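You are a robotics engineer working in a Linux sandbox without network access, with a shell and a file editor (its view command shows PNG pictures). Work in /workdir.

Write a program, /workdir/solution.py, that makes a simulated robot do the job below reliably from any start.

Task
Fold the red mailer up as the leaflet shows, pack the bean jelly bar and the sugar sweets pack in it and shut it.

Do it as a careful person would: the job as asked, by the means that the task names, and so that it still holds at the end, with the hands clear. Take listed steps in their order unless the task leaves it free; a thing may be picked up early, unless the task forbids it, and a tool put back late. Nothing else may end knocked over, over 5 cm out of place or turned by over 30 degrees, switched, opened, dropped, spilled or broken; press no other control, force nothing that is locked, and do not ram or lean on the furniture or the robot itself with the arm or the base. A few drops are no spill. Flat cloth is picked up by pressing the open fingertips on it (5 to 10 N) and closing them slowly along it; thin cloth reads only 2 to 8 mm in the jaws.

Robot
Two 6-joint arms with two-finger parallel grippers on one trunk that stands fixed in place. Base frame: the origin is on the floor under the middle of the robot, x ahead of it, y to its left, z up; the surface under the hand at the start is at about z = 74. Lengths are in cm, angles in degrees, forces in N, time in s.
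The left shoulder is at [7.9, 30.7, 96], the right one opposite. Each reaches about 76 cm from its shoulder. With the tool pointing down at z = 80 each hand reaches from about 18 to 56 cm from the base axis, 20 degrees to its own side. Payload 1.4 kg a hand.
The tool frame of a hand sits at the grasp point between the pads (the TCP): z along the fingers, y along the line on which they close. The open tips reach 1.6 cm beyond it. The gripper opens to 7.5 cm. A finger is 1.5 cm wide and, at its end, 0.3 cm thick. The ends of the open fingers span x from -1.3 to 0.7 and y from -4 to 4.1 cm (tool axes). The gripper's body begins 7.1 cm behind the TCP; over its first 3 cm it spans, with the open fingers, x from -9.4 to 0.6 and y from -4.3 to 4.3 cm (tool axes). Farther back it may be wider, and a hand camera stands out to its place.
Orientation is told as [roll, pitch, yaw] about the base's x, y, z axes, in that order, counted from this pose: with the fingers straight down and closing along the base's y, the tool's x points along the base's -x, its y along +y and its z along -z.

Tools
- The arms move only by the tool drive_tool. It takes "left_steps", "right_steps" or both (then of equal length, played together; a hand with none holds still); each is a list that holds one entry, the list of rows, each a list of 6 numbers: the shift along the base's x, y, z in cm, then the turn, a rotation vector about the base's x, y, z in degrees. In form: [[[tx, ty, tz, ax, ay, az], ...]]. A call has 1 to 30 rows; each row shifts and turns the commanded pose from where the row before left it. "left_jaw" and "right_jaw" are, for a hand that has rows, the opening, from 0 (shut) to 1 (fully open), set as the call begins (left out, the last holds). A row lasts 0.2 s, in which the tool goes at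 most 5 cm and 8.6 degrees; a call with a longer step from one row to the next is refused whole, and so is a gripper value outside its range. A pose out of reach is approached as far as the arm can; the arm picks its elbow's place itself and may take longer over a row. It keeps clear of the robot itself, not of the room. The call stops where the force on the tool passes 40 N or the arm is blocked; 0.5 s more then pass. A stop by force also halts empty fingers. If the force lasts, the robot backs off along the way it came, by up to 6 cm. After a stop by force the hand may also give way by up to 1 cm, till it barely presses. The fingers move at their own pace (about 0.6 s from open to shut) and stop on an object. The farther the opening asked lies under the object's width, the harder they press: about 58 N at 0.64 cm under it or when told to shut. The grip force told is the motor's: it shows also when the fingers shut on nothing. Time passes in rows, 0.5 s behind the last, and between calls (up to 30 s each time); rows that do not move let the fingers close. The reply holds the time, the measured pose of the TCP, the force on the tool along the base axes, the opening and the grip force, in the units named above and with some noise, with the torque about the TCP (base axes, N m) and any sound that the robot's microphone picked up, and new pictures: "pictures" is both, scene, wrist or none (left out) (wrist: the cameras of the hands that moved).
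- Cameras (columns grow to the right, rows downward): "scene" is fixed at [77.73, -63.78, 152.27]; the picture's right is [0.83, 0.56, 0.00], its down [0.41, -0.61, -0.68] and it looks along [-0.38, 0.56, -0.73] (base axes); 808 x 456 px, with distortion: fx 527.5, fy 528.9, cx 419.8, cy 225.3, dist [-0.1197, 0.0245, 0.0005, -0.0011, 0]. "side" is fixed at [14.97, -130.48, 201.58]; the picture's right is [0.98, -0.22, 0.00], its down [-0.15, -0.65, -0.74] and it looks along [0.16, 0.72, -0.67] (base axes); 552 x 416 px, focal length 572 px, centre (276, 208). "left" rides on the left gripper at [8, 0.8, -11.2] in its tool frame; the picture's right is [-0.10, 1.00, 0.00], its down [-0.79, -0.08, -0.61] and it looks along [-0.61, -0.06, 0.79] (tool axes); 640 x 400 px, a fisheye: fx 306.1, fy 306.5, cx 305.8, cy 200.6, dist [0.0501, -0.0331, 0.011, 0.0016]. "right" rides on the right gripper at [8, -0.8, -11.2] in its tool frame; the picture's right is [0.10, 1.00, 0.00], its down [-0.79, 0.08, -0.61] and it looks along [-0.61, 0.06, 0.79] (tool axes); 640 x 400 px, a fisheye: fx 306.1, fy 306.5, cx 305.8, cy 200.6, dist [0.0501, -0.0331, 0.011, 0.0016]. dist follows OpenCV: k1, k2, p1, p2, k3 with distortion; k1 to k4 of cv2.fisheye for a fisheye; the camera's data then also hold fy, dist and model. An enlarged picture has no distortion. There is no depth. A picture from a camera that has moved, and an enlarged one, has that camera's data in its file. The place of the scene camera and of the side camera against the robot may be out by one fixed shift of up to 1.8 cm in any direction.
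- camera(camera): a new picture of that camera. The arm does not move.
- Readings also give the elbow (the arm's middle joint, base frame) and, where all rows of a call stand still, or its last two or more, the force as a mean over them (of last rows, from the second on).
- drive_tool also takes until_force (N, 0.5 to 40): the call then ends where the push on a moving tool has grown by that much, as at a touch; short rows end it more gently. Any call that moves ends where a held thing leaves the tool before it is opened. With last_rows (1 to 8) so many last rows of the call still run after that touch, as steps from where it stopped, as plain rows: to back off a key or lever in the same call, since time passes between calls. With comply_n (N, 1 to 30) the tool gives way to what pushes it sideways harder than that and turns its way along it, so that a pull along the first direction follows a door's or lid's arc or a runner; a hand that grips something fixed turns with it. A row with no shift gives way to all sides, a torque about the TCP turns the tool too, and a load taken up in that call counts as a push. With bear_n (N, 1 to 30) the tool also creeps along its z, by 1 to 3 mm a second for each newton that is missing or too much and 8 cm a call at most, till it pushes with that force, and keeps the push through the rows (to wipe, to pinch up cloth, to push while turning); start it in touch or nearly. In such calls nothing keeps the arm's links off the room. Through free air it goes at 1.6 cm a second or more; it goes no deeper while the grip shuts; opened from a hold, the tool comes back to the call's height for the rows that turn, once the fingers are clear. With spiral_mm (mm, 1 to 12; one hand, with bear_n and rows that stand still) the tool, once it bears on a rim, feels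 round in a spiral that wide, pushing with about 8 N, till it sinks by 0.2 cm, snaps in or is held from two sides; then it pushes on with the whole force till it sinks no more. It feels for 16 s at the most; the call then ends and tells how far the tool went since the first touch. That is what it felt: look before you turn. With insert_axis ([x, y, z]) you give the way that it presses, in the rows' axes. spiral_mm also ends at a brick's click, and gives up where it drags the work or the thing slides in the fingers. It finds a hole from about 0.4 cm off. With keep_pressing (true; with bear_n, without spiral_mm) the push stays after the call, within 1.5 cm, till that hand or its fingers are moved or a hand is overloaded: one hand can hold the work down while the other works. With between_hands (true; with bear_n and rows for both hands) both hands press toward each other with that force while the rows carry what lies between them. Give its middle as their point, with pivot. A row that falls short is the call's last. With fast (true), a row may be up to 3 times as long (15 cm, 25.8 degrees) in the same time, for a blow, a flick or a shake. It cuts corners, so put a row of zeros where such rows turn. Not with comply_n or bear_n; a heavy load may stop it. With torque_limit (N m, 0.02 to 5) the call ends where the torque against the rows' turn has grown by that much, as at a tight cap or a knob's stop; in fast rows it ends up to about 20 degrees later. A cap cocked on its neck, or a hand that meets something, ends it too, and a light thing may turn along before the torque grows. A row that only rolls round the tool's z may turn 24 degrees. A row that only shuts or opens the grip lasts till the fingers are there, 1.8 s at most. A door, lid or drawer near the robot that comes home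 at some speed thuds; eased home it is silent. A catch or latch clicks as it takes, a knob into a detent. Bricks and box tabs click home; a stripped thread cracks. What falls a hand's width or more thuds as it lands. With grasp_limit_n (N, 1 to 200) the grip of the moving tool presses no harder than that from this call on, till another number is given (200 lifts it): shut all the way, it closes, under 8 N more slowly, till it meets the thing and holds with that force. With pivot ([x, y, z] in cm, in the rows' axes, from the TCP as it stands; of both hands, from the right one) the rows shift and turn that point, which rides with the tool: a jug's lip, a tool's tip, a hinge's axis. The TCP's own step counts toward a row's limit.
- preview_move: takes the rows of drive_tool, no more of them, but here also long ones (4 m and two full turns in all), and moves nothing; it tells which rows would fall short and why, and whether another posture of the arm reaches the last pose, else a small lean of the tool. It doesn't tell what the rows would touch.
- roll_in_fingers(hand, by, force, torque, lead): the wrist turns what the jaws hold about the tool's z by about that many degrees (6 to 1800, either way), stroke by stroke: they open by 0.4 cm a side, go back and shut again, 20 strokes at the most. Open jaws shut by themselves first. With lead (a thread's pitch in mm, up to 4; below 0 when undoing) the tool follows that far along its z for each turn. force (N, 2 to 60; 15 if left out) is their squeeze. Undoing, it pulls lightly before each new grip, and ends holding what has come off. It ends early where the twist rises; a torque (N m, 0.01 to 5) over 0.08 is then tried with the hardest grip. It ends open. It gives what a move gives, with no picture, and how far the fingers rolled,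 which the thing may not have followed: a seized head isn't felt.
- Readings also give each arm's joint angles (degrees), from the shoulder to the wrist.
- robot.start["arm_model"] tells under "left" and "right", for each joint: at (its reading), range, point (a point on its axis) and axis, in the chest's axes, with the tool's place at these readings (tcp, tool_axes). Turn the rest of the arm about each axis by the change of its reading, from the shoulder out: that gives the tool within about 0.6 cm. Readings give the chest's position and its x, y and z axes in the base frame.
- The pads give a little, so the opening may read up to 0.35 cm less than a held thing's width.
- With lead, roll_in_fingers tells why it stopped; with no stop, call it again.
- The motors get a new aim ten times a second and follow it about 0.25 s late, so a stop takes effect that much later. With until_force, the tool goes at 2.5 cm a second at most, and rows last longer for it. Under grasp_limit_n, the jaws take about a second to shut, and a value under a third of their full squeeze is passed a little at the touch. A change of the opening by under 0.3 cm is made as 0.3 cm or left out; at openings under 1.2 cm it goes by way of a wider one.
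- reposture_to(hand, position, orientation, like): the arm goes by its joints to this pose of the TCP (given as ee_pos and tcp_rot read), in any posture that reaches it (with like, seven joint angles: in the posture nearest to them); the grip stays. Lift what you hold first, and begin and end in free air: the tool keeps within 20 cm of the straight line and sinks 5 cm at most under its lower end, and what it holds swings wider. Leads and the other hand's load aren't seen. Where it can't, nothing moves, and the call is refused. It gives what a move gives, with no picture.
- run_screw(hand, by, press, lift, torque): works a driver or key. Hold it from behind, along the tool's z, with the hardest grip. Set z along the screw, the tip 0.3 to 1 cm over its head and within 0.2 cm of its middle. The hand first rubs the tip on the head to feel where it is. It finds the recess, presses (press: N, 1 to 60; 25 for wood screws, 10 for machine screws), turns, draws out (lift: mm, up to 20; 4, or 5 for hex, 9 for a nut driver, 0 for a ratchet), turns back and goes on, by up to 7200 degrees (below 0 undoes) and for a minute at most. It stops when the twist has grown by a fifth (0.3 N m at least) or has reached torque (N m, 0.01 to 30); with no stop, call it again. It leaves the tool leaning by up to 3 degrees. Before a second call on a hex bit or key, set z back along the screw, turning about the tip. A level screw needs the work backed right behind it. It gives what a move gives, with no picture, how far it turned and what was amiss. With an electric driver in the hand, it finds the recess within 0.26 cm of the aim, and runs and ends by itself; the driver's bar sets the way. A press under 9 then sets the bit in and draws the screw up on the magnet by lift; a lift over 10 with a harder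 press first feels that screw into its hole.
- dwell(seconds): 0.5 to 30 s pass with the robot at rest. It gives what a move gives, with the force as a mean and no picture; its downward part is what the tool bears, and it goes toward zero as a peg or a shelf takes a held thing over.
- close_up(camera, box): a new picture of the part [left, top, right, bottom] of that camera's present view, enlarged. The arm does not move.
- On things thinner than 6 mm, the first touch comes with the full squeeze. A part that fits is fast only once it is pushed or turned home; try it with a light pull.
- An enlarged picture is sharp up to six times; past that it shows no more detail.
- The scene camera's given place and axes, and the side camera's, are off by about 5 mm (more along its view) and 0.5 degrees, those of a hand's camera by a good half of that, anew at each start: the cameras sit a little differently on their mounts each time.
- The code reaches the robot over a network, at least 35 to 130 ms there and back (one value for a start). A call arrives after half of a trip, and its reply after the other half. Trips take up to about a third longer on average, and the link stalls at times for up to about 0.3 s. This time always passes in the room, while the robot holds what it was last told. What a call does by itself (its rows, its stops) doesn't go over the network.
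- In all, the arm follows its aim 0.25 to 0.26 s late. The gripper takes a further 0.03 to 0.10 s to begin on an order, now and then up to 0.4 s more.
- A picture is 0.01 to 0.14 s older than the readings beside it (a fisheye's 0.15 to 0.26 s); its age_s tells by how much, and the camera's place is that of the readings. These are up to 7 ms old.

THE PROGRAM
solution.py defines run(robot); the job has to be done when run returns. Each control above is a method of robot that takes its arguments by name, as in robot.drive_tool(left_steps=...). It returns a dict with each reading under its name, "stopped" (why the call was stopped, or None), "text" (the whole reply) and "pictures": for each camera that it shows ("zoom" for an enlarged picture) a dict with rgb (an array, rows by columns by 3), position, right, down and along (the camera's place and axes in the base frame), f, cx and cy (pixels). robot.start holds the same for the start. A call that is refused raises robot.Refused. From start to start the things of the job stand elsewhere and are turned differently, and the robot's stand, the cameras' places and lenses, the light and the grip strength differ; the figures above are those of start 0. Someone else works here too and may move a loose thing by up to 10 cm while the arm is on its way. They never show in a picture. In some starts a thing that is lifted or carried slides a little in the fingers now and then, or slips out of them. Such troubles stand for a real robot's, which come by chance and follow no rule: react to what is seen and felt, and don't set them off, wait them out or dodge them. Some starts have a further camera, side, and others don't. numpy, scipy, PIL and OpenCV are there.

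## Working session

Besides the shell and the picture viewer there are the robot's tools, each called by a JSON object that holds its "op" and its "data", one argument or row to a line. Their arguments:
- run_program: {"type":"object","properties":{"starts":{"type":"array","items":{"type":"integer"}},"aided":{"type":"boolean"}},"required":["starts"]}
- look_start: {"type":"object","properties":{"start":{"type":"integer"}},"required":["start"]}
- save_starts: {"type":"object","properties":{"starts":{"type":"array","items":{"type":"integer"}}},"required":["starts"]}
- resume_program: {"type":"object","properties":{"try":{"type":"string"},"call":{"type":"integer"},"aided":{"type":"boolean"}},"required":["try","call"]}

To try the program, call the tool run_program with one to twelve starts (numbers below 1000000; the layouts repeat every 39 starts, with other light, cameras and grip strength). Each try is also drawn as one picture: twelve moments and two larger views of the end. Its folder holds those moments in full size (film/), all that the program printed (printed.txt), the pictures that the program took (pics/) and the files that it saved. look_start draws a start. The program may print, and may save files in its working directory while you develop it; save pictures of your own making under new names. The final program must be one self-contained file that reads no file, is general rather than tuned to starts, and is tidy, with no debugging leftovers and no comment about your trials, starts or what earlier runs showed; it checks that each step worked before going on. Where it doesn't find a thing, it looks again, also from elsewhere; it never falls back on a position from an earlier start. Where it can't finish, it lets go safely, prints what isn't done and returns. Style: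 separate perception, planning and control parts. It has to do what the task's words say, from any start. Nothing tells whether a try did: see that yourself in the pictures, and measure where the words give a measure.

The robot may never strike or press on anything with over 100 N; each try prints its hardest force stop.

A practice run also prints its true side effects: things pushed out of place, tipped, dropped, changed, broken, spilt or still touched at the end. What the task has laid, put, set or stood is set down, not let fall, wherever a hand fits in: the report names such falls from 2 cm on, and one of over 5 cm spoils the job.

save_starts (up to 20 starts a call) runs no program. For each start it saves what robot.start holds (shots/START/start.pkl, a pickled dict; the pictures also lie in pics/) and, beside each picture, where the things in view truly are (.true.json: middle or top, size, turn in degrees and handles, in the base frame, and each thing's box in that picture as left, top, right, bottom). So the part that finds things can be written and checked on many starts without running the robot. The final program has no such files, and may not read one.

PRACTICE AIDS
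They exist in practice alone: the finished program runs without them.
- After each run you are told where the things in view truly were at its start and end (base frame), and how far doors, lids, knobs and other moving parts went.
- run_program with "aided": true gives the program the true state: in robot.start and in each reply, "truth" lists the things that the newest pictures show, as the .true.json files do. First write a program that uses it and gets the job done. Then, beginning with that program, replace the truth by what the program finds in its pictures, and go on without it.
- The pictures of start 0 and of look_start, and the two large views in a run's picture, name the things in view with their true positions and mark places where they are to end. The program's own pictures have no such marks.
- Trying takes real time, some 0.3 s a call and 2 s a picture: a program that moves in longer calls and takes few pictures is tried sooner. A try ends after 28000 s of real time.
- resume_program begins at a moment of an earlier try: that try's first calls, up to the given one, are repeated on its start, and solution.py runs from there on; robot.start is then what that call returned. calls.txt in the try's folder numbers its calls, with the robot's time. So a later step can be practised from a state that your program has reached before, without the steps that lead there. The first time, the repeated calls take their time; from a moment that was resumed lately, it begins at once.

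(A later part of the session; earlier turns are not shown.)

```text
start 1064: the program ran to its end; ended at 1325 s after 722 calls; force stops 0; side effects: none; picture: runs/102_start1064/film.png
truly, at the start (base frame, cm): red mailer middle [38.6, -7.7, 74.1], turned -93.0 degrees; bean jelly bar middle [48.5, 24.5, 74.9], turned -112.0 degrees; red mailer inside top [39.0, -7.7, 74.3], turned -93.0 degrees; sugar sweets pack middle [49.6, -49.5, 74.9], turned -12.0 degrees; red mailer left front ear middle [29.6, 6.2, 74.1], turned to -0.0 degrees (shut 90.0, open 0.0); red mailer left outer wall middle [39.3, 6.3, 74.1], turned to 0.0 degrees (shut 90.0, open 0.0); red mailer left wall top middle [39.4, 9.8, 74.1], turned to 0.0 degrees (shut 90.0, open 0.0); red mailer front wall middle [28.8, -7.2, 74.1], turned to 0.0 degrees (shut 90.0, open 0.0); red mailer left inner wall middle [39.6, 13.2, 74.1], turned to 0.0 degrees (shut 90.0, open 0.0); red mailer left back ear middle [48.9, 5.3, 74.1], turned to 0.0 degrees (shut 90.0, open 0.0); red mailer back wall middle [48.4, -8.2, 74.1], turned to -0.0 degrees (shut 90.0, open 0.0); red mailer right front ear middle [28.3, -20.7, 74.1], turned to -0.0 degrees (shut 90.0, open 0.0); red mailer right outer wall middle [37.9, -21.7, 74.1], turned to 0.0 degrees (shut 90.0, open 0.0); red mailer right inner wall middle [37.6, -28.6, 74.1], turned to 0.0 degrees (shut 90.0, open 0.0); red mailer left lid wing middle [58.7, 3.4, 74.1], turned to 0.0 degrees (shut 90.0, open 0.0); red mailer right wall top middle [37.7, -25.2, 74.1], turned to 0.0 degrees (shut 90.0, open 0.0)
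truly, at the end (base frame, cm): red mailer middle [40.4, -1.5, 74.1], turned -56.0 degrees; bean jelly bar middle [43.4, 1.0, 75.2], turned -58.0 degrees; sugar sweets pack middle [38.0, -2.0, 75.2], turned 121.0 degrees; red mailer left wall top middle [34.5, 7.2, 80.5], turned to 80.4 degrees (shut 90.0, open 0.0); red mailer right front ear middle [43.2, -12.3, 77.2], turned to 89.6 degrees (shut 90.0, open 0.0); red mailer right wall top middle [46.3, -10.2, 80.4], turned to 91.7 degrees (shut 90.0, open 0.0); red mailer left outer wall middle [34.4, 7.5, 77.3], turned to 89.6 degrees (shut 90.0, open 0.0); red mailer left lid wing middle [34.9, 6.5, 78.2], turned to 89.0 degrees (shut 90.0, open 0.0); red mailer tuck flap middle [35.1, -5.1, 77.9], turned to 91.0 degrees (shut 90.0, open 0.0); red mailer right lid wing middle [45.7, -9.5, 78.2], turned to 93.2 degrees (shut 90.0, open 0.0); red mailer front wall middle [34.8, -5.3, 77.3], turned to 88.9 degrees (shut 90.0, open 0.0); red mailer right outer wall middle [46.5, -10.5, 77.3], turned to 89.6 degrees (shut 90.0, open 0.0); red mailer right inner wall middle [46.1, -9.9, 77.3], turned to 87.7 degrees (shut 90.0, open 0.0); red mailer lid middle [40.5, -1.4, 80.6], turned to 88.5 degrees (shut 90.0, open 0.0); red mailer right back ear middle [49.3, -8.2, 77.2], turned to 89.6 degrees (shut 90.0, open 0.0); red mailer back wall middle [45.9, 2.2, 77.3], turned to 90.4 degrees (shut 90.0, open 0.0)
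truly, parts that move: red mailer left front ear turns from 90 (shut) to 0 (open) degrees: -0 at the start, -25.8 to 147.3 on the way, 89.6 at the end; red mailer left outer wall turns from 90 (shut) to 0 (open) degrees: 0 at the start, 0 to 90.4 on the way, 89.6 at the end; red mailer left wall top turns from 90 (shut) to 0 (open) degrees: 0 at the start, -0.1 to 98.2 on the way, 80.4 at the end; red mailer front wall turns from 90 (shut) to 0 (open) degrees: 0 at the start, 0 to 147 on the way, 88.9 at the end; red mailer left inner wall turns from 90 (shut) to 0 (open) degrees: 0 at the start, 0 to 109.9 on the way, 98.9 at the end; red mailer left back ear turns from 90 (shut) to 0 (open) degrees: 0 at the start, 0 to 139.3 on the way, 89.6 at the end; red mailer back wall turns from 90 (shut) to 0 (open) degrees: -0 at the start, -0 to 131.2 on the way, 90.4 at the end; red mailer right front ear turns from 90 (shut) to 0 (open) degrees: -0 at the start, -25.8 to 152.2 on the way, 89.6 at the end
The mailer is folded, packed and shut.

start 1065: the program ran to its end; ended at 1288 s after 732 calls; force stops 0; side effects: none; picture: runs/102_start1065/film.png
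truly, at the start (base frame, cm): red mailer middle [43.7, -1.0, 74.1], turned -86.0 degrees; bean jelly bar middle [51.2, 23.9, 74.9], turned 130.0 degrees; red mailer inside top [44.1, -1.0, 74.3], turned -86.0 degrees; sugar sweets pack middle [42.2, -33.6, 74.9], turned 109.0 degrees; red mailer left inner wall middle [42.5, 19.9, 74.1], turned to 0.0 degrees (shut 90.0, open 0.0); red mailer right inner wall middle [45.0, -21.9, 74.1], turned to 0.0 degrees (shut 90.0, open 0.0); red mailer left wall top middle [42.7, 16.5, 74.1], turned to 0.0 degrees (shut 90.0, open 0.0); red mailer left front ear middle [33.3, 11.9, 74.1], turned to -0.0 degrees (shut 90.0, open 0.0); red mailer right wall top middle [44.8, -18.5, 74.1], turned to 0.0 degrees (shut 90.0, open 0.0); red mailer left outer wall middle [42.9, 13.0, 74.1], turned to 0.0 degrees (shut 90.0, open 0.0); red mailer right front ear middle [34.9, -15.1, 74.1], turned to -0.0 degrees (shut 90.0, open 0.0)
truly, at the end (base frame, cm): red mailer middle [41.6, -1.5, 74.1], turned -56.0 degrees; bean jelly bar middle [45.0, 0.3, 75.2], turned 122.0 degrees; red mailer inside top [41.9, -1.3, 74.3], turned -56.0 degrees; sugar sweets pack middle [39.0, -2.2, 75.2], turned -60.0 degrees; red mailer left wall top middle [35.7, 7.3, 80.5], turned to 88.0 degrees (shut 90.0, open 0.0); red mailer right wall top middle [47.4, -10.2, 80.5], turned to 86.5 degrees (shut 90.0, open 0.0); red mailer left outer wall middle [35.5, 7.5, 77.3], turned to 89.6 degrees (shut 90.0, open 0.0); red mailer left lid wing middle [36.2, 6.6, 77.9], turned to 89.1 degrees (shut 90.0, open 0.0); red mailer left inner wall middle [35.9, 6.9, 77.4], turned to 91.3 degrees (shut 90.0, open 0.0); red mailer front wall middle [36.0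, -5.2, 77.3], turned to 89.3 degrees (shut 90.0, open 0.0); red mailer right outer wall middle [47.6, -10.5, 77.3], turned to 89.6 degrees (shut 90.0, open 0.0); red mailer right lid wing middle [46.9, -9.5, 77.9], turned to 91.2 degrees (shut 90.0, open 0.0); red mailer tuck flap middle [36.3, -5.0, 77.2], turned to 88.1 degrees (shut 90.0, open 0.0); red mailer right inner wall middle [47.2, -9.9, 77.4], turned to 92.8 degrees (shut 90.0, open 0.0); red mailer lid middle [41.6, -1.4, 80.2], turned to 91.5 degrees (shut 90.0, open 0.0); red mailer back wall middle [47.1, 2.2, 77.3], turned to 90.6 degrees (shut 90.0, open 0.0)
truly, parts that move: red mailer left inner wall turns from 90 (shut) to 0 (open) degrees: 0 at the start, 0 to 110 on the way, 91.3 at the end; red mailer right inner wall turns from 90 (shut) to 0 (open) degrees: 0 at the start, 0 to 107.9 on the way, 92.8 at the end; red mailer left wall top turns from 90 (shut) to 0 (open) degrees: 0 at the start, 0 to 98.3 on the way, 88 at the end; red mailer left front ear turns from 90 (shut) to 0 (open) degrees: -0 at the start, -26.1 to 147.7 on the way, 89.6 at the end; red mailer right wall top turns from 90 (shut) to 0 (open) degrees: 0 at the start, -0.1 to 99.7 on the way, 86.5 at the end; red mailer left outer wall turns from 90 (shut) to 0 (open) degrees: 0 at the start, 0 to 90.4 on the way, 89.6 at the end; red mailer right front ear turns from 90 (shut) to 0 (open) degrees: -0 at the start, -26.1 to 151.4 on the way, 89.6 at the end; red mailer left back ear turns from 90 (shut) to 0 (open) degrees: 0 at the start, 0 to 142.3 on the way, 89.6 at the end
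The mailer is folded, packed and shut.

start 1067: the program ran to its end; ended at 1286 s after 739 calls; force stops 0; side effects: none; picture: runs/102_start1067/film.png
truly, at the start (base frame, cm): red mailer middle [30.6, -2.6, 74.1], turned -66.0 degrees; bean jelly bar middle [55.0, 23.1, 74.9], turned -47.0 degrees; red mailer inside top [31.0, -2.4, 74.3], turned -66.0 degrees; sugar sweets pack middle [29.0, -34.7, 74.9], turned 41.0 degrees; red mailer right outer wall middle [36.3, -15.4, 74.1], turned to 0.0 degrees (shut 90.0, open 0.0); red mailer right wall top middle [37.7, -18.5, 74.1], turned to 0.0 degrees (shut 90.0, open 0.0); red mailer right inner wall middle [39.1, -21.7, 74.1], turned to 0.0 degrees (shut 90.0, open 0.0); red mailer right front ear middle [27.2, -18.8, 74.1], turned to -0.0 degrees (shut 90.0, open 0.0); red mailer right back ear middle [44.9, -11.0, 74.1], turned to 0.0 degrees (shut 90.0, open 0.0); red mailer front wall middle [21.6, -6.5, 74.1], turned to 0.0 degrees (shut 90.0, open 0.0); red mailer back wall middle [39.6, 1.4, 74.1], turned to -0.0 degrees (shut 90.0, open 0.0); red mailer right lid wing middle [53.4, -5.6, 74.1], turned to 0.0 degrees (shut 90.0, open 0.0); red mailer lid middle [48.4, 5.3, 74.1], turned to -0.0 degrees (shut 90.0, open 0.0); red mailer left outer wall middle [24.9, 10.2, 74.1], turned to 0.0 degrees (shut 90.0, open 0.0); red mailer left front ear middle [16.3, 5.9, 74.1], turned to -0.0 degrees (shut 90.0, open 0.0); red mailer left back ear middle [34.0, 13.7, 74.1], turned to 0.0 degrees (shut 90.0, open 0.0)
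truly, at the end (base frame, cm): red mailer middle [40.0, -1.9, 74.1], turned -57.0 degrees; bean jelly bar middle [43.4, 0.2, 75.2], turned -58.0 degrees; red mailer inside top [40.4, -1.6, 74.3], turned -57.0 degrees; sugar sweets pack middle [37.5, -2.2, 75.2], turned 119.0 degrees; red mailer left wall top middle [34.3, 6.9, 80.5], turned to 80.7 degrees (shut 90.0, open 0.0); red mailer left back ear middle [37.3, 8.9, 77.1], turned to 89.6 degrees (shut 90.0, open 0.0); red mailer right front ear middle [42.7, -12.7, 77.2], turned to 89.6 degrees (shut 90.0, open 0.0); red mailer left outer wall middle [34.1, 7.2, 77.3], turned to 89.6 degrees (shut 90.0, open 0.0); red mailer left inner wall middle [34.5, 6.6, 77.5], turned to 98.5 degrees (shut 90.0, open 0.0); red mailer left lid wing middle [34.6, 6.2, 77.9], turned to 89.1 degrees (shut 90.0, open 0.0); red mailer right wall top middle [45.8, -10.7, 80.4], turned to 93.2 degrees (shut 90.0, open 0.0); red mailer left front ear middle [31.2, 4.9, 77.2], turned to 89.6 degrees (shut 90.0, open 0.0); red mailer right lid wing middle [45.3, -9.9, 77.9], turned to 92.1 degrees (shut 90.0, open 0.0); red mailer right outer wall middle [46.0, -10.9, 77.3], turned to 89.6 degrees (shut 90.0, open 0.0); red mailer front wall middle [34.4, -5.5, 77.3], turned to 89.2 degrees (shut 90.0, open 0.0); red mailer right inner wall middle [45.6, -10.3, 77.3], turned to 86.1 degrees (shut 90.0, open 0.0)
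truly, parts that move: red mailer right outer wall turns from 90 (shut) to 0 (open) degrees: 0 at the start, 0 to 92.3 on the way, 89.6 at the end; red mailer right wall top turns from 90 (shut) to 0 (open) degrees: 0 at the start, 0 to 99.5 on the way, 93.2 at the end; red mailer right inner wall turns from 90 (shut) to 0 (open) degrees: 0 at the start, -1.2 to 108.3 on the way, 86.1 at the end; red mailer right front ear turns from 90 (shut) to 0 (open) degrees: -0 at the start, -26.3 to 152.5 on the way, 89.6 at the end; red mailer right back ear turns from 90 (shut) to 0 (open) degrees: 0 at the start, 0 to 143.4 on the way, 89.6 at the end; red mailer front wall turns from 90 (shut) to 0 (open) degrees: 0 at the start, 0 to 147.2 on the way, 89.2 at the end; red mailer back wall turns from 90 (shut) to 0 (open) degrees: -0 at the start, -0 to 130.7 on the way, 91.2 at the end; red mailer right lid wing turns from 90 (shut) to 0 (open) degrees: 0 at the start, -2.4 to 172 on the way, 92.1 at the end
The mailer is folded, packed and shut.
```

```bash
cd /workdir && for d in runs/102_*; do echo $d $(wc -l < $d/calls.txt) $(tail -1 $d/printed.txt | cut -c1-200); done
```

```text
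runs/102_start1054 177 Stopped (bend the front crease). Not done: fold the front and back walls up, fold the ears in, fold the side walls, pack the sweets, bend the wings and the tuck flap, shut the lid.
runs/102_start1056 784 The mailer is folded, packed and shut.
runs/102_start1057 712 The mailer is folded, packed and shut.
runs/102_start1059 778 The mailer is folded, packed and shut.
runs/102_start1060 793 The mailer is folded, packed and shut.
runs/102_start1061 767 Stopped (bend the right wing). Not done: bend the wings and the tuck flap, shut the lid.
runs/102_start1062 748 The mailer is folded, packed and shut.
runs/102_start1063 737 The mailer is folded, packed and shut.
runs/102_start1064 722 The mailer is folded, packed and shut.
runs/102_start1065 732 The mailer is folded, packed and shut.
runs/102_start1067 739 The mailer is folded, packed and shut.
runs/102_start1115 765 The mailer is folded, packed and shut.
```

View /workdir/runs/102_start1054/film.png

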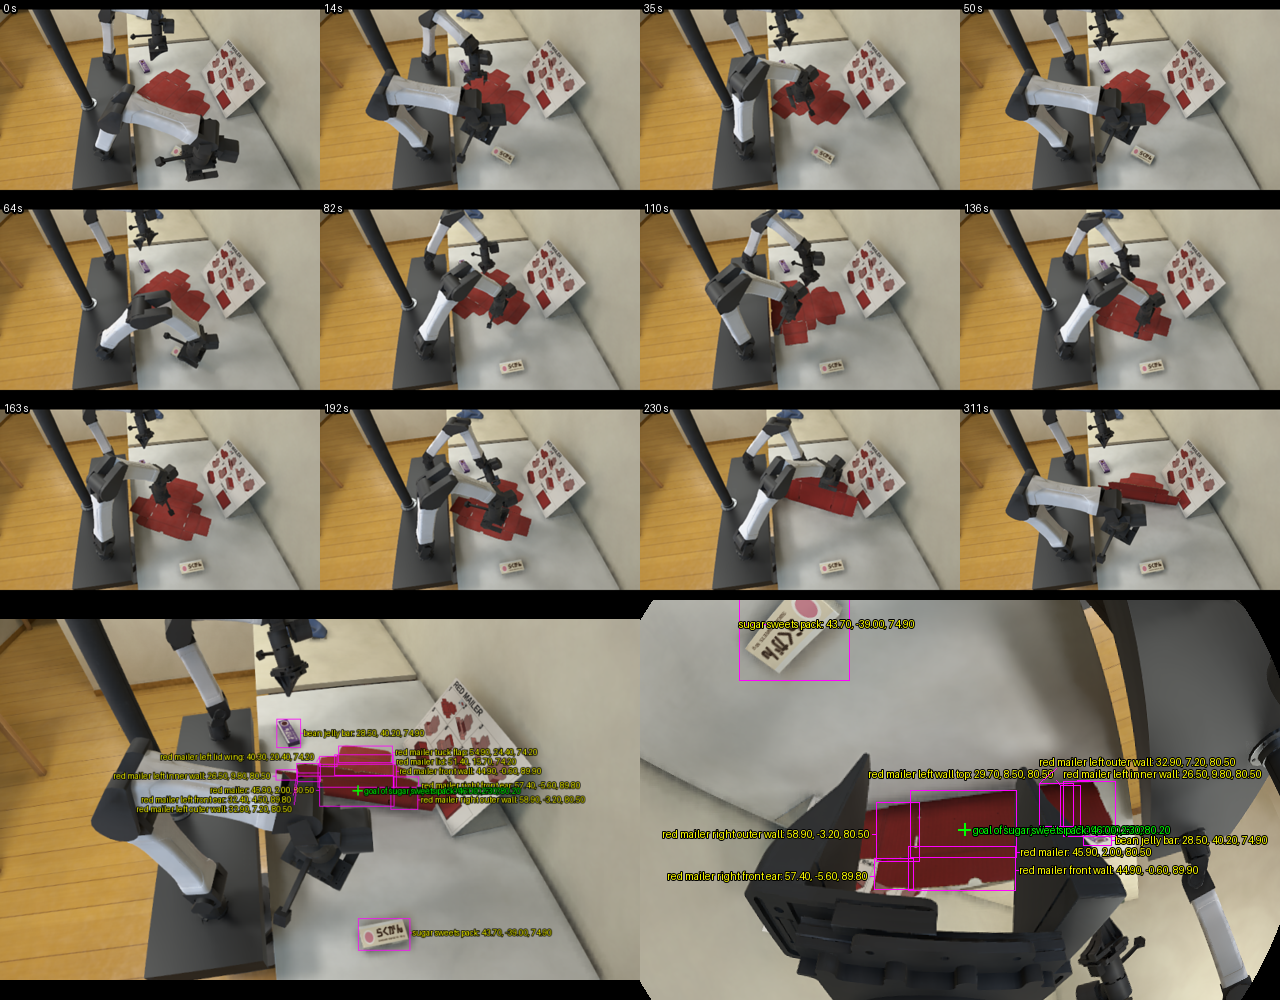

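```bash
cd /workdir && sed -n 312,372p dev/i_job.py; awk 'NR>=95{printf "%s:%s:%s ", $1,$2,substr($4,1,3)}' runs/102_start1054/calls.txt; echo; ls runs/102_start1054/pics/*.png | xargs -n1 basename | tr '\n' ' '; cat dev/mont.py
```

```text
            self.expect(side, 7.0, front=6.0)
        self.come_to(side, OPENING, lambda: floor_flap(self.pose, side, self.angle("front")).wedge()[:2])
        if self.front_edge_height() < 1.1:
            return
        flap = floor_flap(self.pose, side, self.angle("front") + 8.0)
        hands.move({side: flap.wedge()[2:]}, 0.8, hold=1)
        rise = [flap.leaned_on(a, min(1.0, a / 20.0)) for a in np.linspace(10.0, 120.0, 12)]
        hands.move({side: rise[:4]}, 1.2, hold=1)
        if hands.miss(side, rise[3]) @ unit(rise[3].force) > 1.3:
            hands.move({side: [rise[1], rise[0], flap.wedge()[1]]}, 1.2)
            self.blank_place = nudged(self.blank_place, 1.2 - nearer_beam(self.pose, self.blank_place), 0.0, 0.0)
            raise Mishap("the side flap catches under the beam")
        self.expect(side, 25.0, floor=60.0)
        hands.move({side: rise[4:]}, 1.2, hold=2)
        self.expect(side, 25.0, floor=120.0)
        self.release()
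        hands.move({side: [flap.leaned_on(a) for a in (126.0, 132.0)]}, 1.2, hold=4)
        hands.dwell(60)
        hands.move({side: [flap.leaned_on(a, strain(a, 90.0)) for a in np.arange(125.0, 70.0, -10.0)]}, 1.5, hold=1)
        self.expect(side, 8.0, floor=78.0)
        self.leave(side, shift=(0.0, -2.0, 5.0))
        self.eyes.look(*SIDES, floor=20.0)

    def raise_front(self, _):
        """Bring the floor down again by the front wall, which raises the back one, and bend the front wall far in."""
        side, hands = "right", self.hands
        self.grip_card(side,
                       lambda: front_grip(self.pose, side, *within_reach(self.angle("floor"), self.angle("front"))))
        route, start = [], self.pose
        if self.angle("floor") > 20.0:
            route, start = lowering_route(self.pose, side, self.angle("floor"), self.angle("front")), LOWERING_POSE
        hands.move({side: route + sliding_route(start, BENDING_POSE, side, 90.0, 1.0)}, 1.3, hold=1)
        self.estimate.expect_at(BENDING_POSE, 1.5, 4.0)
        self.expect(side, 0.1, floor=0.0)
        self.expect(side, 8.0, front=87.0, back=75.0, lid=2.0)
        self.eyes.locked.add("floor")
        hands.move({side: [front_grip(BENDING_POSE, side, -1.0, a, 1.0) for a in (105.0, 120.0, 135.0, 150.0)]},
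                   1.2, hold=3)
        hands.dwell(90)
        hands.move({side: [front_grip(BENDING_POSE, side, 0.0, a, strain(a, 88.0)) for a in (130.0, 110.0, 95.0)]}, 1.5)
        self.expect(side, 6.0, back=56.0)
        self.expect(side, 4.0, front_earL=-12.0, front_earR=-12.0)
        self.slide_home(side, BENDING_POSE, 88.0)

    def slide_home(self, side, start, front):
        route = sliding_route(start, TRAY_POSE, side, front, 0.15) + [front_grip(TRAY_POSE, side, 0.0, front)]
        self.hands.move({side: route}, 1.5, hold=2)
        self.estimate.expect_at(TRAY_POSE, 1.0, 3.0)
        self.leave(side, 3.0)
        self.eyes.look(*SIDES)

    def recentre(self):
        """Take the mailer back to its place by its front wall, if it has wandered."""
        shift, turn = pose_error(self.pose, TRAY_POSE)
        if shift > 3.5 or turn > 8.0:
            self.free_hands()
            side = "left" if self.pose[1, 3] > 4.0 else "right"
            self.grip_card(side, lambda: front_grip(self.pose, side, 0.0, self.angle("front")))
            self.slide_home(side, self.pose, self.angle("front"))

    def fold_walls(self):
95:129.1:cam 96:131.2:dri 97:132.1:dri 98:136.4:dri 99:138.8:dri 100:138.9:clo 101:139.0:clo 102:139.1:cam 103:139.2:cam 104:142.0:dri 105:144.6:dri 106:147.1:dri 107:147.2:cam 108:149.7:dri 109:149.7:cam 110:154.2:dri 111:154.2:cam 112:156.5:dri 113:156.6:cam 114:160.8:dri 115:163.4:dri 116:163.4:cam 117:165.9:dri 118:165.9:cam 119:170.4:dri 120:170.4:cam 121:172.7:dri 122:172.8:cam 123:176.9:dri 124:179.8:dri 125:179.9:clo 126:180.0:clo 127:180.1:cam 128:182.2:dri 129:183.2:dri 130:184.2:dri 131:188.2:dri 132:191.8:dri 133:191.8:clo 134:191.9:clo 135:192.0:cam 136:194.7:dri 137:195.7:dri 138:196.7:dri 139:201.5:dri 140:205.9:dri 141:209.3:dri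 142:211.7:dri 143:211.8:clo 144:211.9:clo 145:211.9:cam 146:213.9:dri 147:214.9:dri 148:215.9:dri 149:218.1:dri 150:221.5:dri 151:227.3:dri 152:230.3:dri 153:231.9:dri 154:234.5:dri 155:236.7:dri 156:267.2:dwe 157:297.8:dwe 158:301.2:dri 159:302.0:dri 160:303.4:dri 161:307.2:dri 162:307.3:clo 163:307.4:clo 164:307.5:cam 165:307.6:cam 166:308.1:clo 167:308.2:clo 168:308.3:cam 169:308.4:cam 170:309.2:clo 171:309.3:clo 172:309.4:cam 173:309.5:cam 174:310.3:clo 175:310.4:clo 176:310.6:cam 177:310.6:cam 
000_left.png 000_right.png 000_scene.png 000_side.png 001_scene.png 002_side.png 003_left.png 004_right.png 009_left.png 012_left.png 014_left.png 017_left.png 019_left.png 022_left.png 025_right.png 028_right.png 030_right.png 033_right.png 035_right.png 038_right.png 040_scene.png 041_scene.png 044_right.png 056_right.png 060_zoom.png 061_zoom.png 062_left.png 063_right.png 071_zoom.png 072_zoom.png 073_left.png 074_right.png 076_zoom.png 077_zoom.png 078_left.png 079_right.png 087_zoom.png 088_zoom.png 089_left.png 090_right.png 092_zoom.png 093_zoom.png 094_left.png 096_right.png 104_zoom.png 105_zoom.png 106_left.png 107_right.png 110_zoom.png 111_zoom.png 112_left.png 113_right.png 119_zoom.png 120_zoom.png 121_left.png 122_right.png 127_left.png 129_left.png 132_left.png 134_left.png 138_right.png 140_right.png 142_right.png 145_right.png 148_zoom.png 149_zoom.png 150_left.png 158_zoom.png 159_zoom.png 160_right.png 169_zoom.png 170_zoom.png 171_right.png 192_zoom.png 193_zoom.png 194_left.png 195_right.png 196_zoom.png 197_zoom.png 198_left.png 199_right.png 200_zoom.png 201_zoom.png 202_left.png 203_right.png 204_zoom.png 205_zoom.png 206_left.png 207_right.png import sys,glob
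from PIL import Image,ImageDraw
# mont.py run pattern cols width [from to]
R=sys.argv[1]
if R=='last': R=sorted(glob.glob('/workdir/runs/*'))[-1]
fs=sorted(glob.glob(f'{R}/{sys.argv[2]}'));c=int(sys.argv[3]);w=int(sys.argv[4])
if len(sys.argv)>5: fs=fs[int(sys.argv[5]):int(sys.argv[6])]
ims=[Image.open(f).convert('RGB') for f in fs];h=max(int(i.height*w/i.width) for i in ims)
M=Image.new('RGB',(c*w,h*((len(ims)+c-1)//c)))
for k,(f,i) in enumerate(zip(fs,ims)):
    i=i.resize((w,int(i.height*w/i.width)),Image.LANCZOS);d=ImageDraw.Draw(i);n=f.split('/')[-1][:-4];d.rectangle((0,0,7*len(n)+4,13),fill='black');d.text((2,1),n,fill='yellow');M.paste(i,((k%c)*w,(k//c)*h))
M.save('/workdir/tmp/a.png')
```

```bash
cd /workdir && grep -h "raise_floor:[0-9]*<logged.*floor=[678]" runs/09[0-7]*/log.txt runs/08[4-9]*/log.txt | awk '{print $4,$5,$6}' | tr -d '[],' | sort -k3 -n | awk '{printf "(%s %s %s) ",$1,$2,$3}'; echo; grep -n "_POSE" dev/f_plan.py dev/c_model.py| head; grep -n "def front_grip" -A50 dev/f_plan.py; grep -n "def floor_flap" -B42 -A8 dev/f_plan.py
```

```text
(40.5 -4.8 50.5) (42.0 -2.7 52.0) (38.6 -6.4 55.8) (40.5 -4.7 56.4) (42.3 -5.3 56.9) (41.1 -5.2 57.3) (39.9 -6.0 57.6) (40.6 -4.9 57.8) (41.1 -3.2 57.9) (41.7 -4.6 58.1) (40.8 -5.5 58.8) (41.0 -5.2 58.8) (41.2 -4.7 58.8) (40.7 -5.6 58.9) (41.1 -5.6 58.9) (40.5 -5.5 59.2) (42.0 -4.0 59.2) (41.2 -5.2 59.4) (41.8 -6.3 59.6) (40.0 -5.3 59.7) (41.0 -6.0 59.8) (40.5 -6.0 60.8) (41.9 -4.9 61.1) (41.1 -6.6 61.8) (43.9 -1.4 62.9) (43.5 -3.8 65.6) (43.9 -2.0 67.8) 
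dev/f_plan.py:20:BLANK_POSE = on_table(39.6, -6.7, 57.0)
dev/f_plan.py:21:LOWERING_POSE = on_table(34.0, -9.0, 35.0)
dev/f_plan.py:22:BENDING_POSE = on_table(36.0, 0.0, -55.0)
dev/f_plan.py:23:TRAY_POSE = on_table(40.0, 0.0, 0.0)
dev/f_plan.py:24:SHUTTING_POSE = on_table(39.0, -2.0, 30.0)
dev/f_plan.py:414:    lifted, lowered = frame(None, 0.4 * EZ) @ pose, frame(None, 0.4 * EZ) @ LOWERING_POSE
dev/f_plan.py:417:    return route + [front_grip(LOWERING_POSE, side, 52.0 * (1.0 - s), max(10.0 + 80.0 * s, front), 1.0)
398:def front_grip(pose, side, floor, front, load=0.0):
399-    """The grip on the front wall. Under load it bears the back crease on the table while the front one bends."""
400-    wall = panel_frames(pose, {"floor": floor, "front": front})["front"]
401-    goal = Stage(wall, side).goal((3.2, -10.9, CARD / 2), EY, EX, GRASP)
402-    foot = apply(inverse(goal.pose) @ pose, PANELS["back"].point)
403-    return goal.giving(-load * YIELD["front"] / (2 * HALF_DEPTH * cosd(min(floor, 60.0))) * EZ, point=foot)
404-
405-
406-def within_reach(floor, front):
407-    """Angles that put the grip on the front wall at the same place, with the hand no steeper than the arm allows."""
408-    excess = max(floor + front - 80.0, 0.0) * (floor > 20.0)
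409-    return floor + 0.32 * excess, front - 1.32 * excess
410-
411-
412-def lowering_route(pose, side, floor, front):
413-    """The raised floor is brought down by its front wall, which stays upright, so that the lid comes up."""
414-    lifted, lowered = frame(None, 0.4 * EZ) @ pose, frame(None, 0.4 * EZ) @ LOWERING_POSE
415-    route = [front_grip(blend(lifted, lowered, s), side, *within_reach(floor + (52.0 - floor) * s, front))
416-             for s in (0.0, 0.25, 0.5, 0.75, 1.0)]
417-    return route + [front_grip(LOWERING_POSE, side, 52.0 * (1.0 - s), max(10.0 + 80.0 * s, front), 1.0)
418-                    for s in (0.1, 0.25, 0.5, 0.75, 1.0)]
419-
420-
421-def sliding_route(start, end, side, front, load):
422-    return [front_grip(blend(start, end, s), side, 0.0, front, load) for s in (0.25, 0.5, 0.75, 1.0)]
423-
424-
425-# -- side walls
426-def side_flap(pose, side):
427-    return Flap(Stage(pose, side), (HALF_WIDTH, -1.0, 0.0), EX, INNER_END - HALF_WIDTH, YIELD["side"], FRONTWARD, 3.6)
428-
429-
430-def curling_route(pose, side):
431-    """From the lifted edge the pad bends the inner wall up a little more, then lets it down."""
432-    pad = TIP - EY * side_flap(pose, side).gap / 2
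433-    return [Stage(pose, side).goal((x, -1.0, z), (-sind(lean), 0.0, -cosd(lean)), FRONTWARD, pad, force)
434-            for x, z, lean, force in ((22.0, 5.2, 18.0, (-5.5, 0.0, -2.5)), (20.8, 5.8, 24.0, (-4.5, 0.0, -3.0)),
435-                                      (23.0, 4.5, 30.0, NOTHING), (25.3, 2.5, 35.0, NOTHING))]
436-
437-
438-def under_side(pose, side, x, z, force=NOTHING):
439-    """The outer fingertip at a place under the side flap, the hand leaning far out."""
440-    return Stage(pose, side).goal((x, -1.0, z), (-1.15, 0.15, -1.0), FRONTWARD, TIP - EY * OPENING / 2, force)
441-
442-
443-def raise_side(pose, side, outer, rim, load):
444-    flap = panel_frames(np.eye(4), {"outerR": outer, "rimR": rim + 8.0 * load})
445-    x, _, z = apply(flap["innerR"], (INNER_X + 1.4, 0.0, 0.0))
446-    return under_side(pose, side, x, z, 2.8 * load * flap["outerR"][:3, 2])
447-
448-
350-        overhang = np.tan(np.arcsin(np.clip(-unit(along) @ flap[:3, 2], 0.0, 0.7)))
351-        place = apply(flap, self.spot - (BALL_RADIUS + 2.3 * overhang) * EZ)
352-        return Stage(pose, side).goal(place, along, (sind(bearing), -cosd(bearing), 0.0), BALL,
353-                                      load * self.force * flap[:3, 2])
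354-
355-
356-# -- holds that keep the mailer in place
357-def hold_on_back_wall(pose, side):
358-    return Stage(pose, side).goal((4.0, 12.0, CARD), (-0.8, -0.68, -1.0), (1.0, -0.14, 0.0))
359-
360-
361-def hold_on_floor(pose, side):
362-    return Stage(pose, side).goal((4.15, -0.8, CARD), (-0.15, 0.42, -1.0), (-0.36, -0.93, 0.0))
363-
364-
365-def hold_on_lid(pose, side, angles, **changes):
366-    """The grip on the tuck flap from the side, with the jaws upright however far the lid leans back."""
367-    place = apply(own_frames(side, angles, **changes)["tuck"], (5.0, TUCK_END - 2.2, CARD / 2))
368-    return Stage(pose, side).goal(place, (-1.7, -0.03, -1.0), EX, GRASP)
369-
370-
371-def hold_behind(pose, side):
372-    """The fingertips on the table as a stop behind the back wall."""
373-    return Stage(pose, side).goal((3.0, HALF_DEPTH + 0.8, 0.0), (-0.8, -0.35, -1.0), EX)
374-
375-
376-# -- front wall, back wall and ears
377-EAR_PUSH = {
378-    "front": Push("front_earR", (14.9, -9.8), YIELD["ear"],
379-                  [(-15, -0.1, 0.35, -62), (70, -0.7, 0.31, -48), (156, -1.04, -0.05, -55)]),
380-    "back": Push("back_earR", (14.9, 9.8), YIELD["ear"],
381-                 [(-15, -0.9, -0.07, -33), (70, -1.0, 0.1, -62), (156, -1.0, 0.65, -80)])}
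382-WALL_PUSH = {
383-    "front": Push("front", (9.0, -11.6), 16.0, [(40, -0.5, 0.35, 90), (100, -0.5, 0.2, 90)]),
384-    "back": Push("back", (12.2, 17.1), 14.0, [(48, -1.5, 0.25, -75), (75, -0.9, 0.05, -45)], "wingR")}
385-
386-
387-def ear_view(pose, side, angles):
388-    """Where the hand's camera sees the ears of its side against the table if they stand out."""
389-    return EAR_PUSH["back"].goal(pose, side, {**angles, "back": 73.0}, 65.0).drawn_back(6.0)
390-
391-
392:def floor_flap(pose, side, front=0.0):
393-    """The floor and the front wall as one flap."""
394-    length = np.hypot(2 * HALF_DEPTH + WALL * cosd(front), WALL * sind(front))
395-    return Flap(Stage(pose, side), (2.6, HALF_DEPTH, 0.0), -EY, length, YIELD["back"], -EX, OPENING)
396-
397-
398-def front_grip(pose, side, floor, front, load=0.0):
399-    """The grip on the front wall. Under load it bears the back crease on the table while the front one bends."""
400-    wall = panel_frames(pose, {"floor": floor, "front": front})["front"]
```

```bash
cd /workdir && awk 'NR>=725{printf "%s:%s:%s ", $1,$2,substr($4,1,3)}' runs/102_start1061/calls.txt; echo; ls runs/102_start1061/pics/*.png | xargs -n1 basename | tail -42 | tr '\n' ' '; grep -n "def tuck_grip" -A16 dev/f_plan.py; grep -n "WING_PUSH" dev/f_plan.py; grep -n "class Push" -A24 dev/f_plan.py; python3 dev/mont.py runs/102_start1061 'pics/*.png' 5 400 -25 1000
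```

```text
725:1284.0:dri 726:1285.3:dri 727:1288.0:dri 728:1288.0:clo 729:1288.1:clo 730:1288.2:cam 731:1288.3:cam 732:1292.1:dri 733:1292.2:clo 734:1292.3:clo 735:1292.4:cam 736:1294.7:dri 737:1295.6:dri 738:1296.6:dri 739:1298.1:dri 740:1302.1:dri 741:1307.9:dri 742:1308.7:dri 743:1310.1:dri 744:1311.5:dri 745:1314.2:dri 746:1314.2:clo 747:1314.3:clo 748:1314.4:cam 749:1314.5:cam 750:1318.2:dri 751:1318.3:clo 752:1318.4:clo 753:1318.5:cam 754:1320.8:dri 755:1321.8:dri 756:1322.7:dri 757:1324.5:dri 758:1328.5:dri 759:1334.5:dri 760:1335.3:dri 761:1337.1:dri 762:1338.5:dri 763:1341.7:dri 764:1341.8:clo 765:1341.9:clo 766:1342.0:cam 767:1342.1:cam 
715_left.png 717_left.png 724_zoom.png 725_zoom.png 726_left.png 727_right.png 737_left.png 739_zoom.png 740_zoom.png 741_left.png 742_right.png 743_scene.png 745_right.png 752_zoom.png 753_zoom.png 754_left.png 755_right.png 764_right.png 766_zoom.png 767_zoom.png 768_right.png 770_zoom.png 771_zoom.png 772_left.png 783_zoom.png 784_zoom.png 785_left.png 786_right.png 789_zoom.png 790_zoom.png 791_left.png 802_zoom.png 803_zoom.png 804_left.png 805_right.png 807_zoom.png 808_zoom.png 809_left.png 820_zoom.png 821_zoom.png 822_left.png 823_right.png 494:def tuck_grip(pose, side, angles, load=0.0, **changes):
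495-    """The grip on the tuck flap, never leaning back. Under load it bends the flap and bears down through the lid."""
496-    angles = {**angles, **changes}
497-    tuck, tilt = panel_frames(pose, angles)["tuck"], max(92.0 - angles["back"] - angles["lid"] - angles["tuck"], 0.0)
498-    goal = Stage(tuck, side).goal((3.0, TUCK_END - 2.0, CARD / 2), (-0.95, -cosd(tilt), -sind(tilt)), EX, GRASP)
499-    crease = apply(inverse(goal.pose) @ tuck, (0.0, TUCK_Y, CARD / 2))
500-    return goal.giving(pose[:3, :3] @ vec(0.0, 1.2, -4.0) * load, 30.0 * load * pose[:3, 0], crease)
501-
502-
503-def tuck_force(flap, tuck, reach, tuck_moment, lid_moment):
504-    """The force on a spot of the tuck flap that loads its crease and the lid's as told."""
505-    across, lid = tuck_moment / reach, TUCK_Y - LID_Y
506-    along = (lid_moment - across * (reach + lid * cosd(tuck))) / (lid * sind(tuck))
507-    return across * flap[:3, 2] + along * flap[:3, 1]
508-
509-
510-def on_tuck_face(pose, side, angles, lid, tuck, lid_load):
488:WING_PUSH = Push("wingR", (13.7, 19.6), YIELD["wing"],
337:class Push:
338-    """The shut fingertips take a flap round its crease, pressing on a spot of its outer face."""
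339-
340-    def __init__(self, hinge, spot, strength, keys, touched=None):
341-        """Keys are rows of (angle, lean in x, lean in y, bearing of the hand's camera)."""
342-        self.hinge, self.spot, self.keys, self.touched = hinge, vec(*spot, 0.0), np.array(keys), touched or hinge
343-        panel = PANELS[hinge]
344-        self.force = strength / np.linalg.norm(np.cross(self.spot - panel.point, panel.axis))
345-
346-    def goal(self, pose, side, angles, angle, load=0.0):
347-        flap = own_frames(side, angles, **{self.hinge: angle})[self.touched]
348-        x, y, bearing = (np.interp(angle, self.keys[:, 0], self.keys[:, k]) for k in (1, 2, 3))
349-        along = vec(x, y, -1.0)
350-        overhang = np.tan(np.arcsin(np.clip(-unit(along) @ flap[:3, 2], 0.0, 0.7)))
351-        place = apply(flap, self.spot - (BALL_RADIUS + 2.3 * overhang) * EZ)
352-        return Stage(pose, side).goal(place, along, (sind(bearing), -cosd(bearing), 0.0), BALL,
353-                                      load * self.force * flap[:3, 2])
354-
355-
356-# -- holds that keep the mailer in place
357-def hold_on_back_wall(pose, side):
358-    return Stage(pose, side).goal((4.0, 12.0, CARD), (-0.8, -0.68, -1.0), (1.0, -0.14, 0.0))
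359-
360-
361-def hold_on_floor(pose, side):
```

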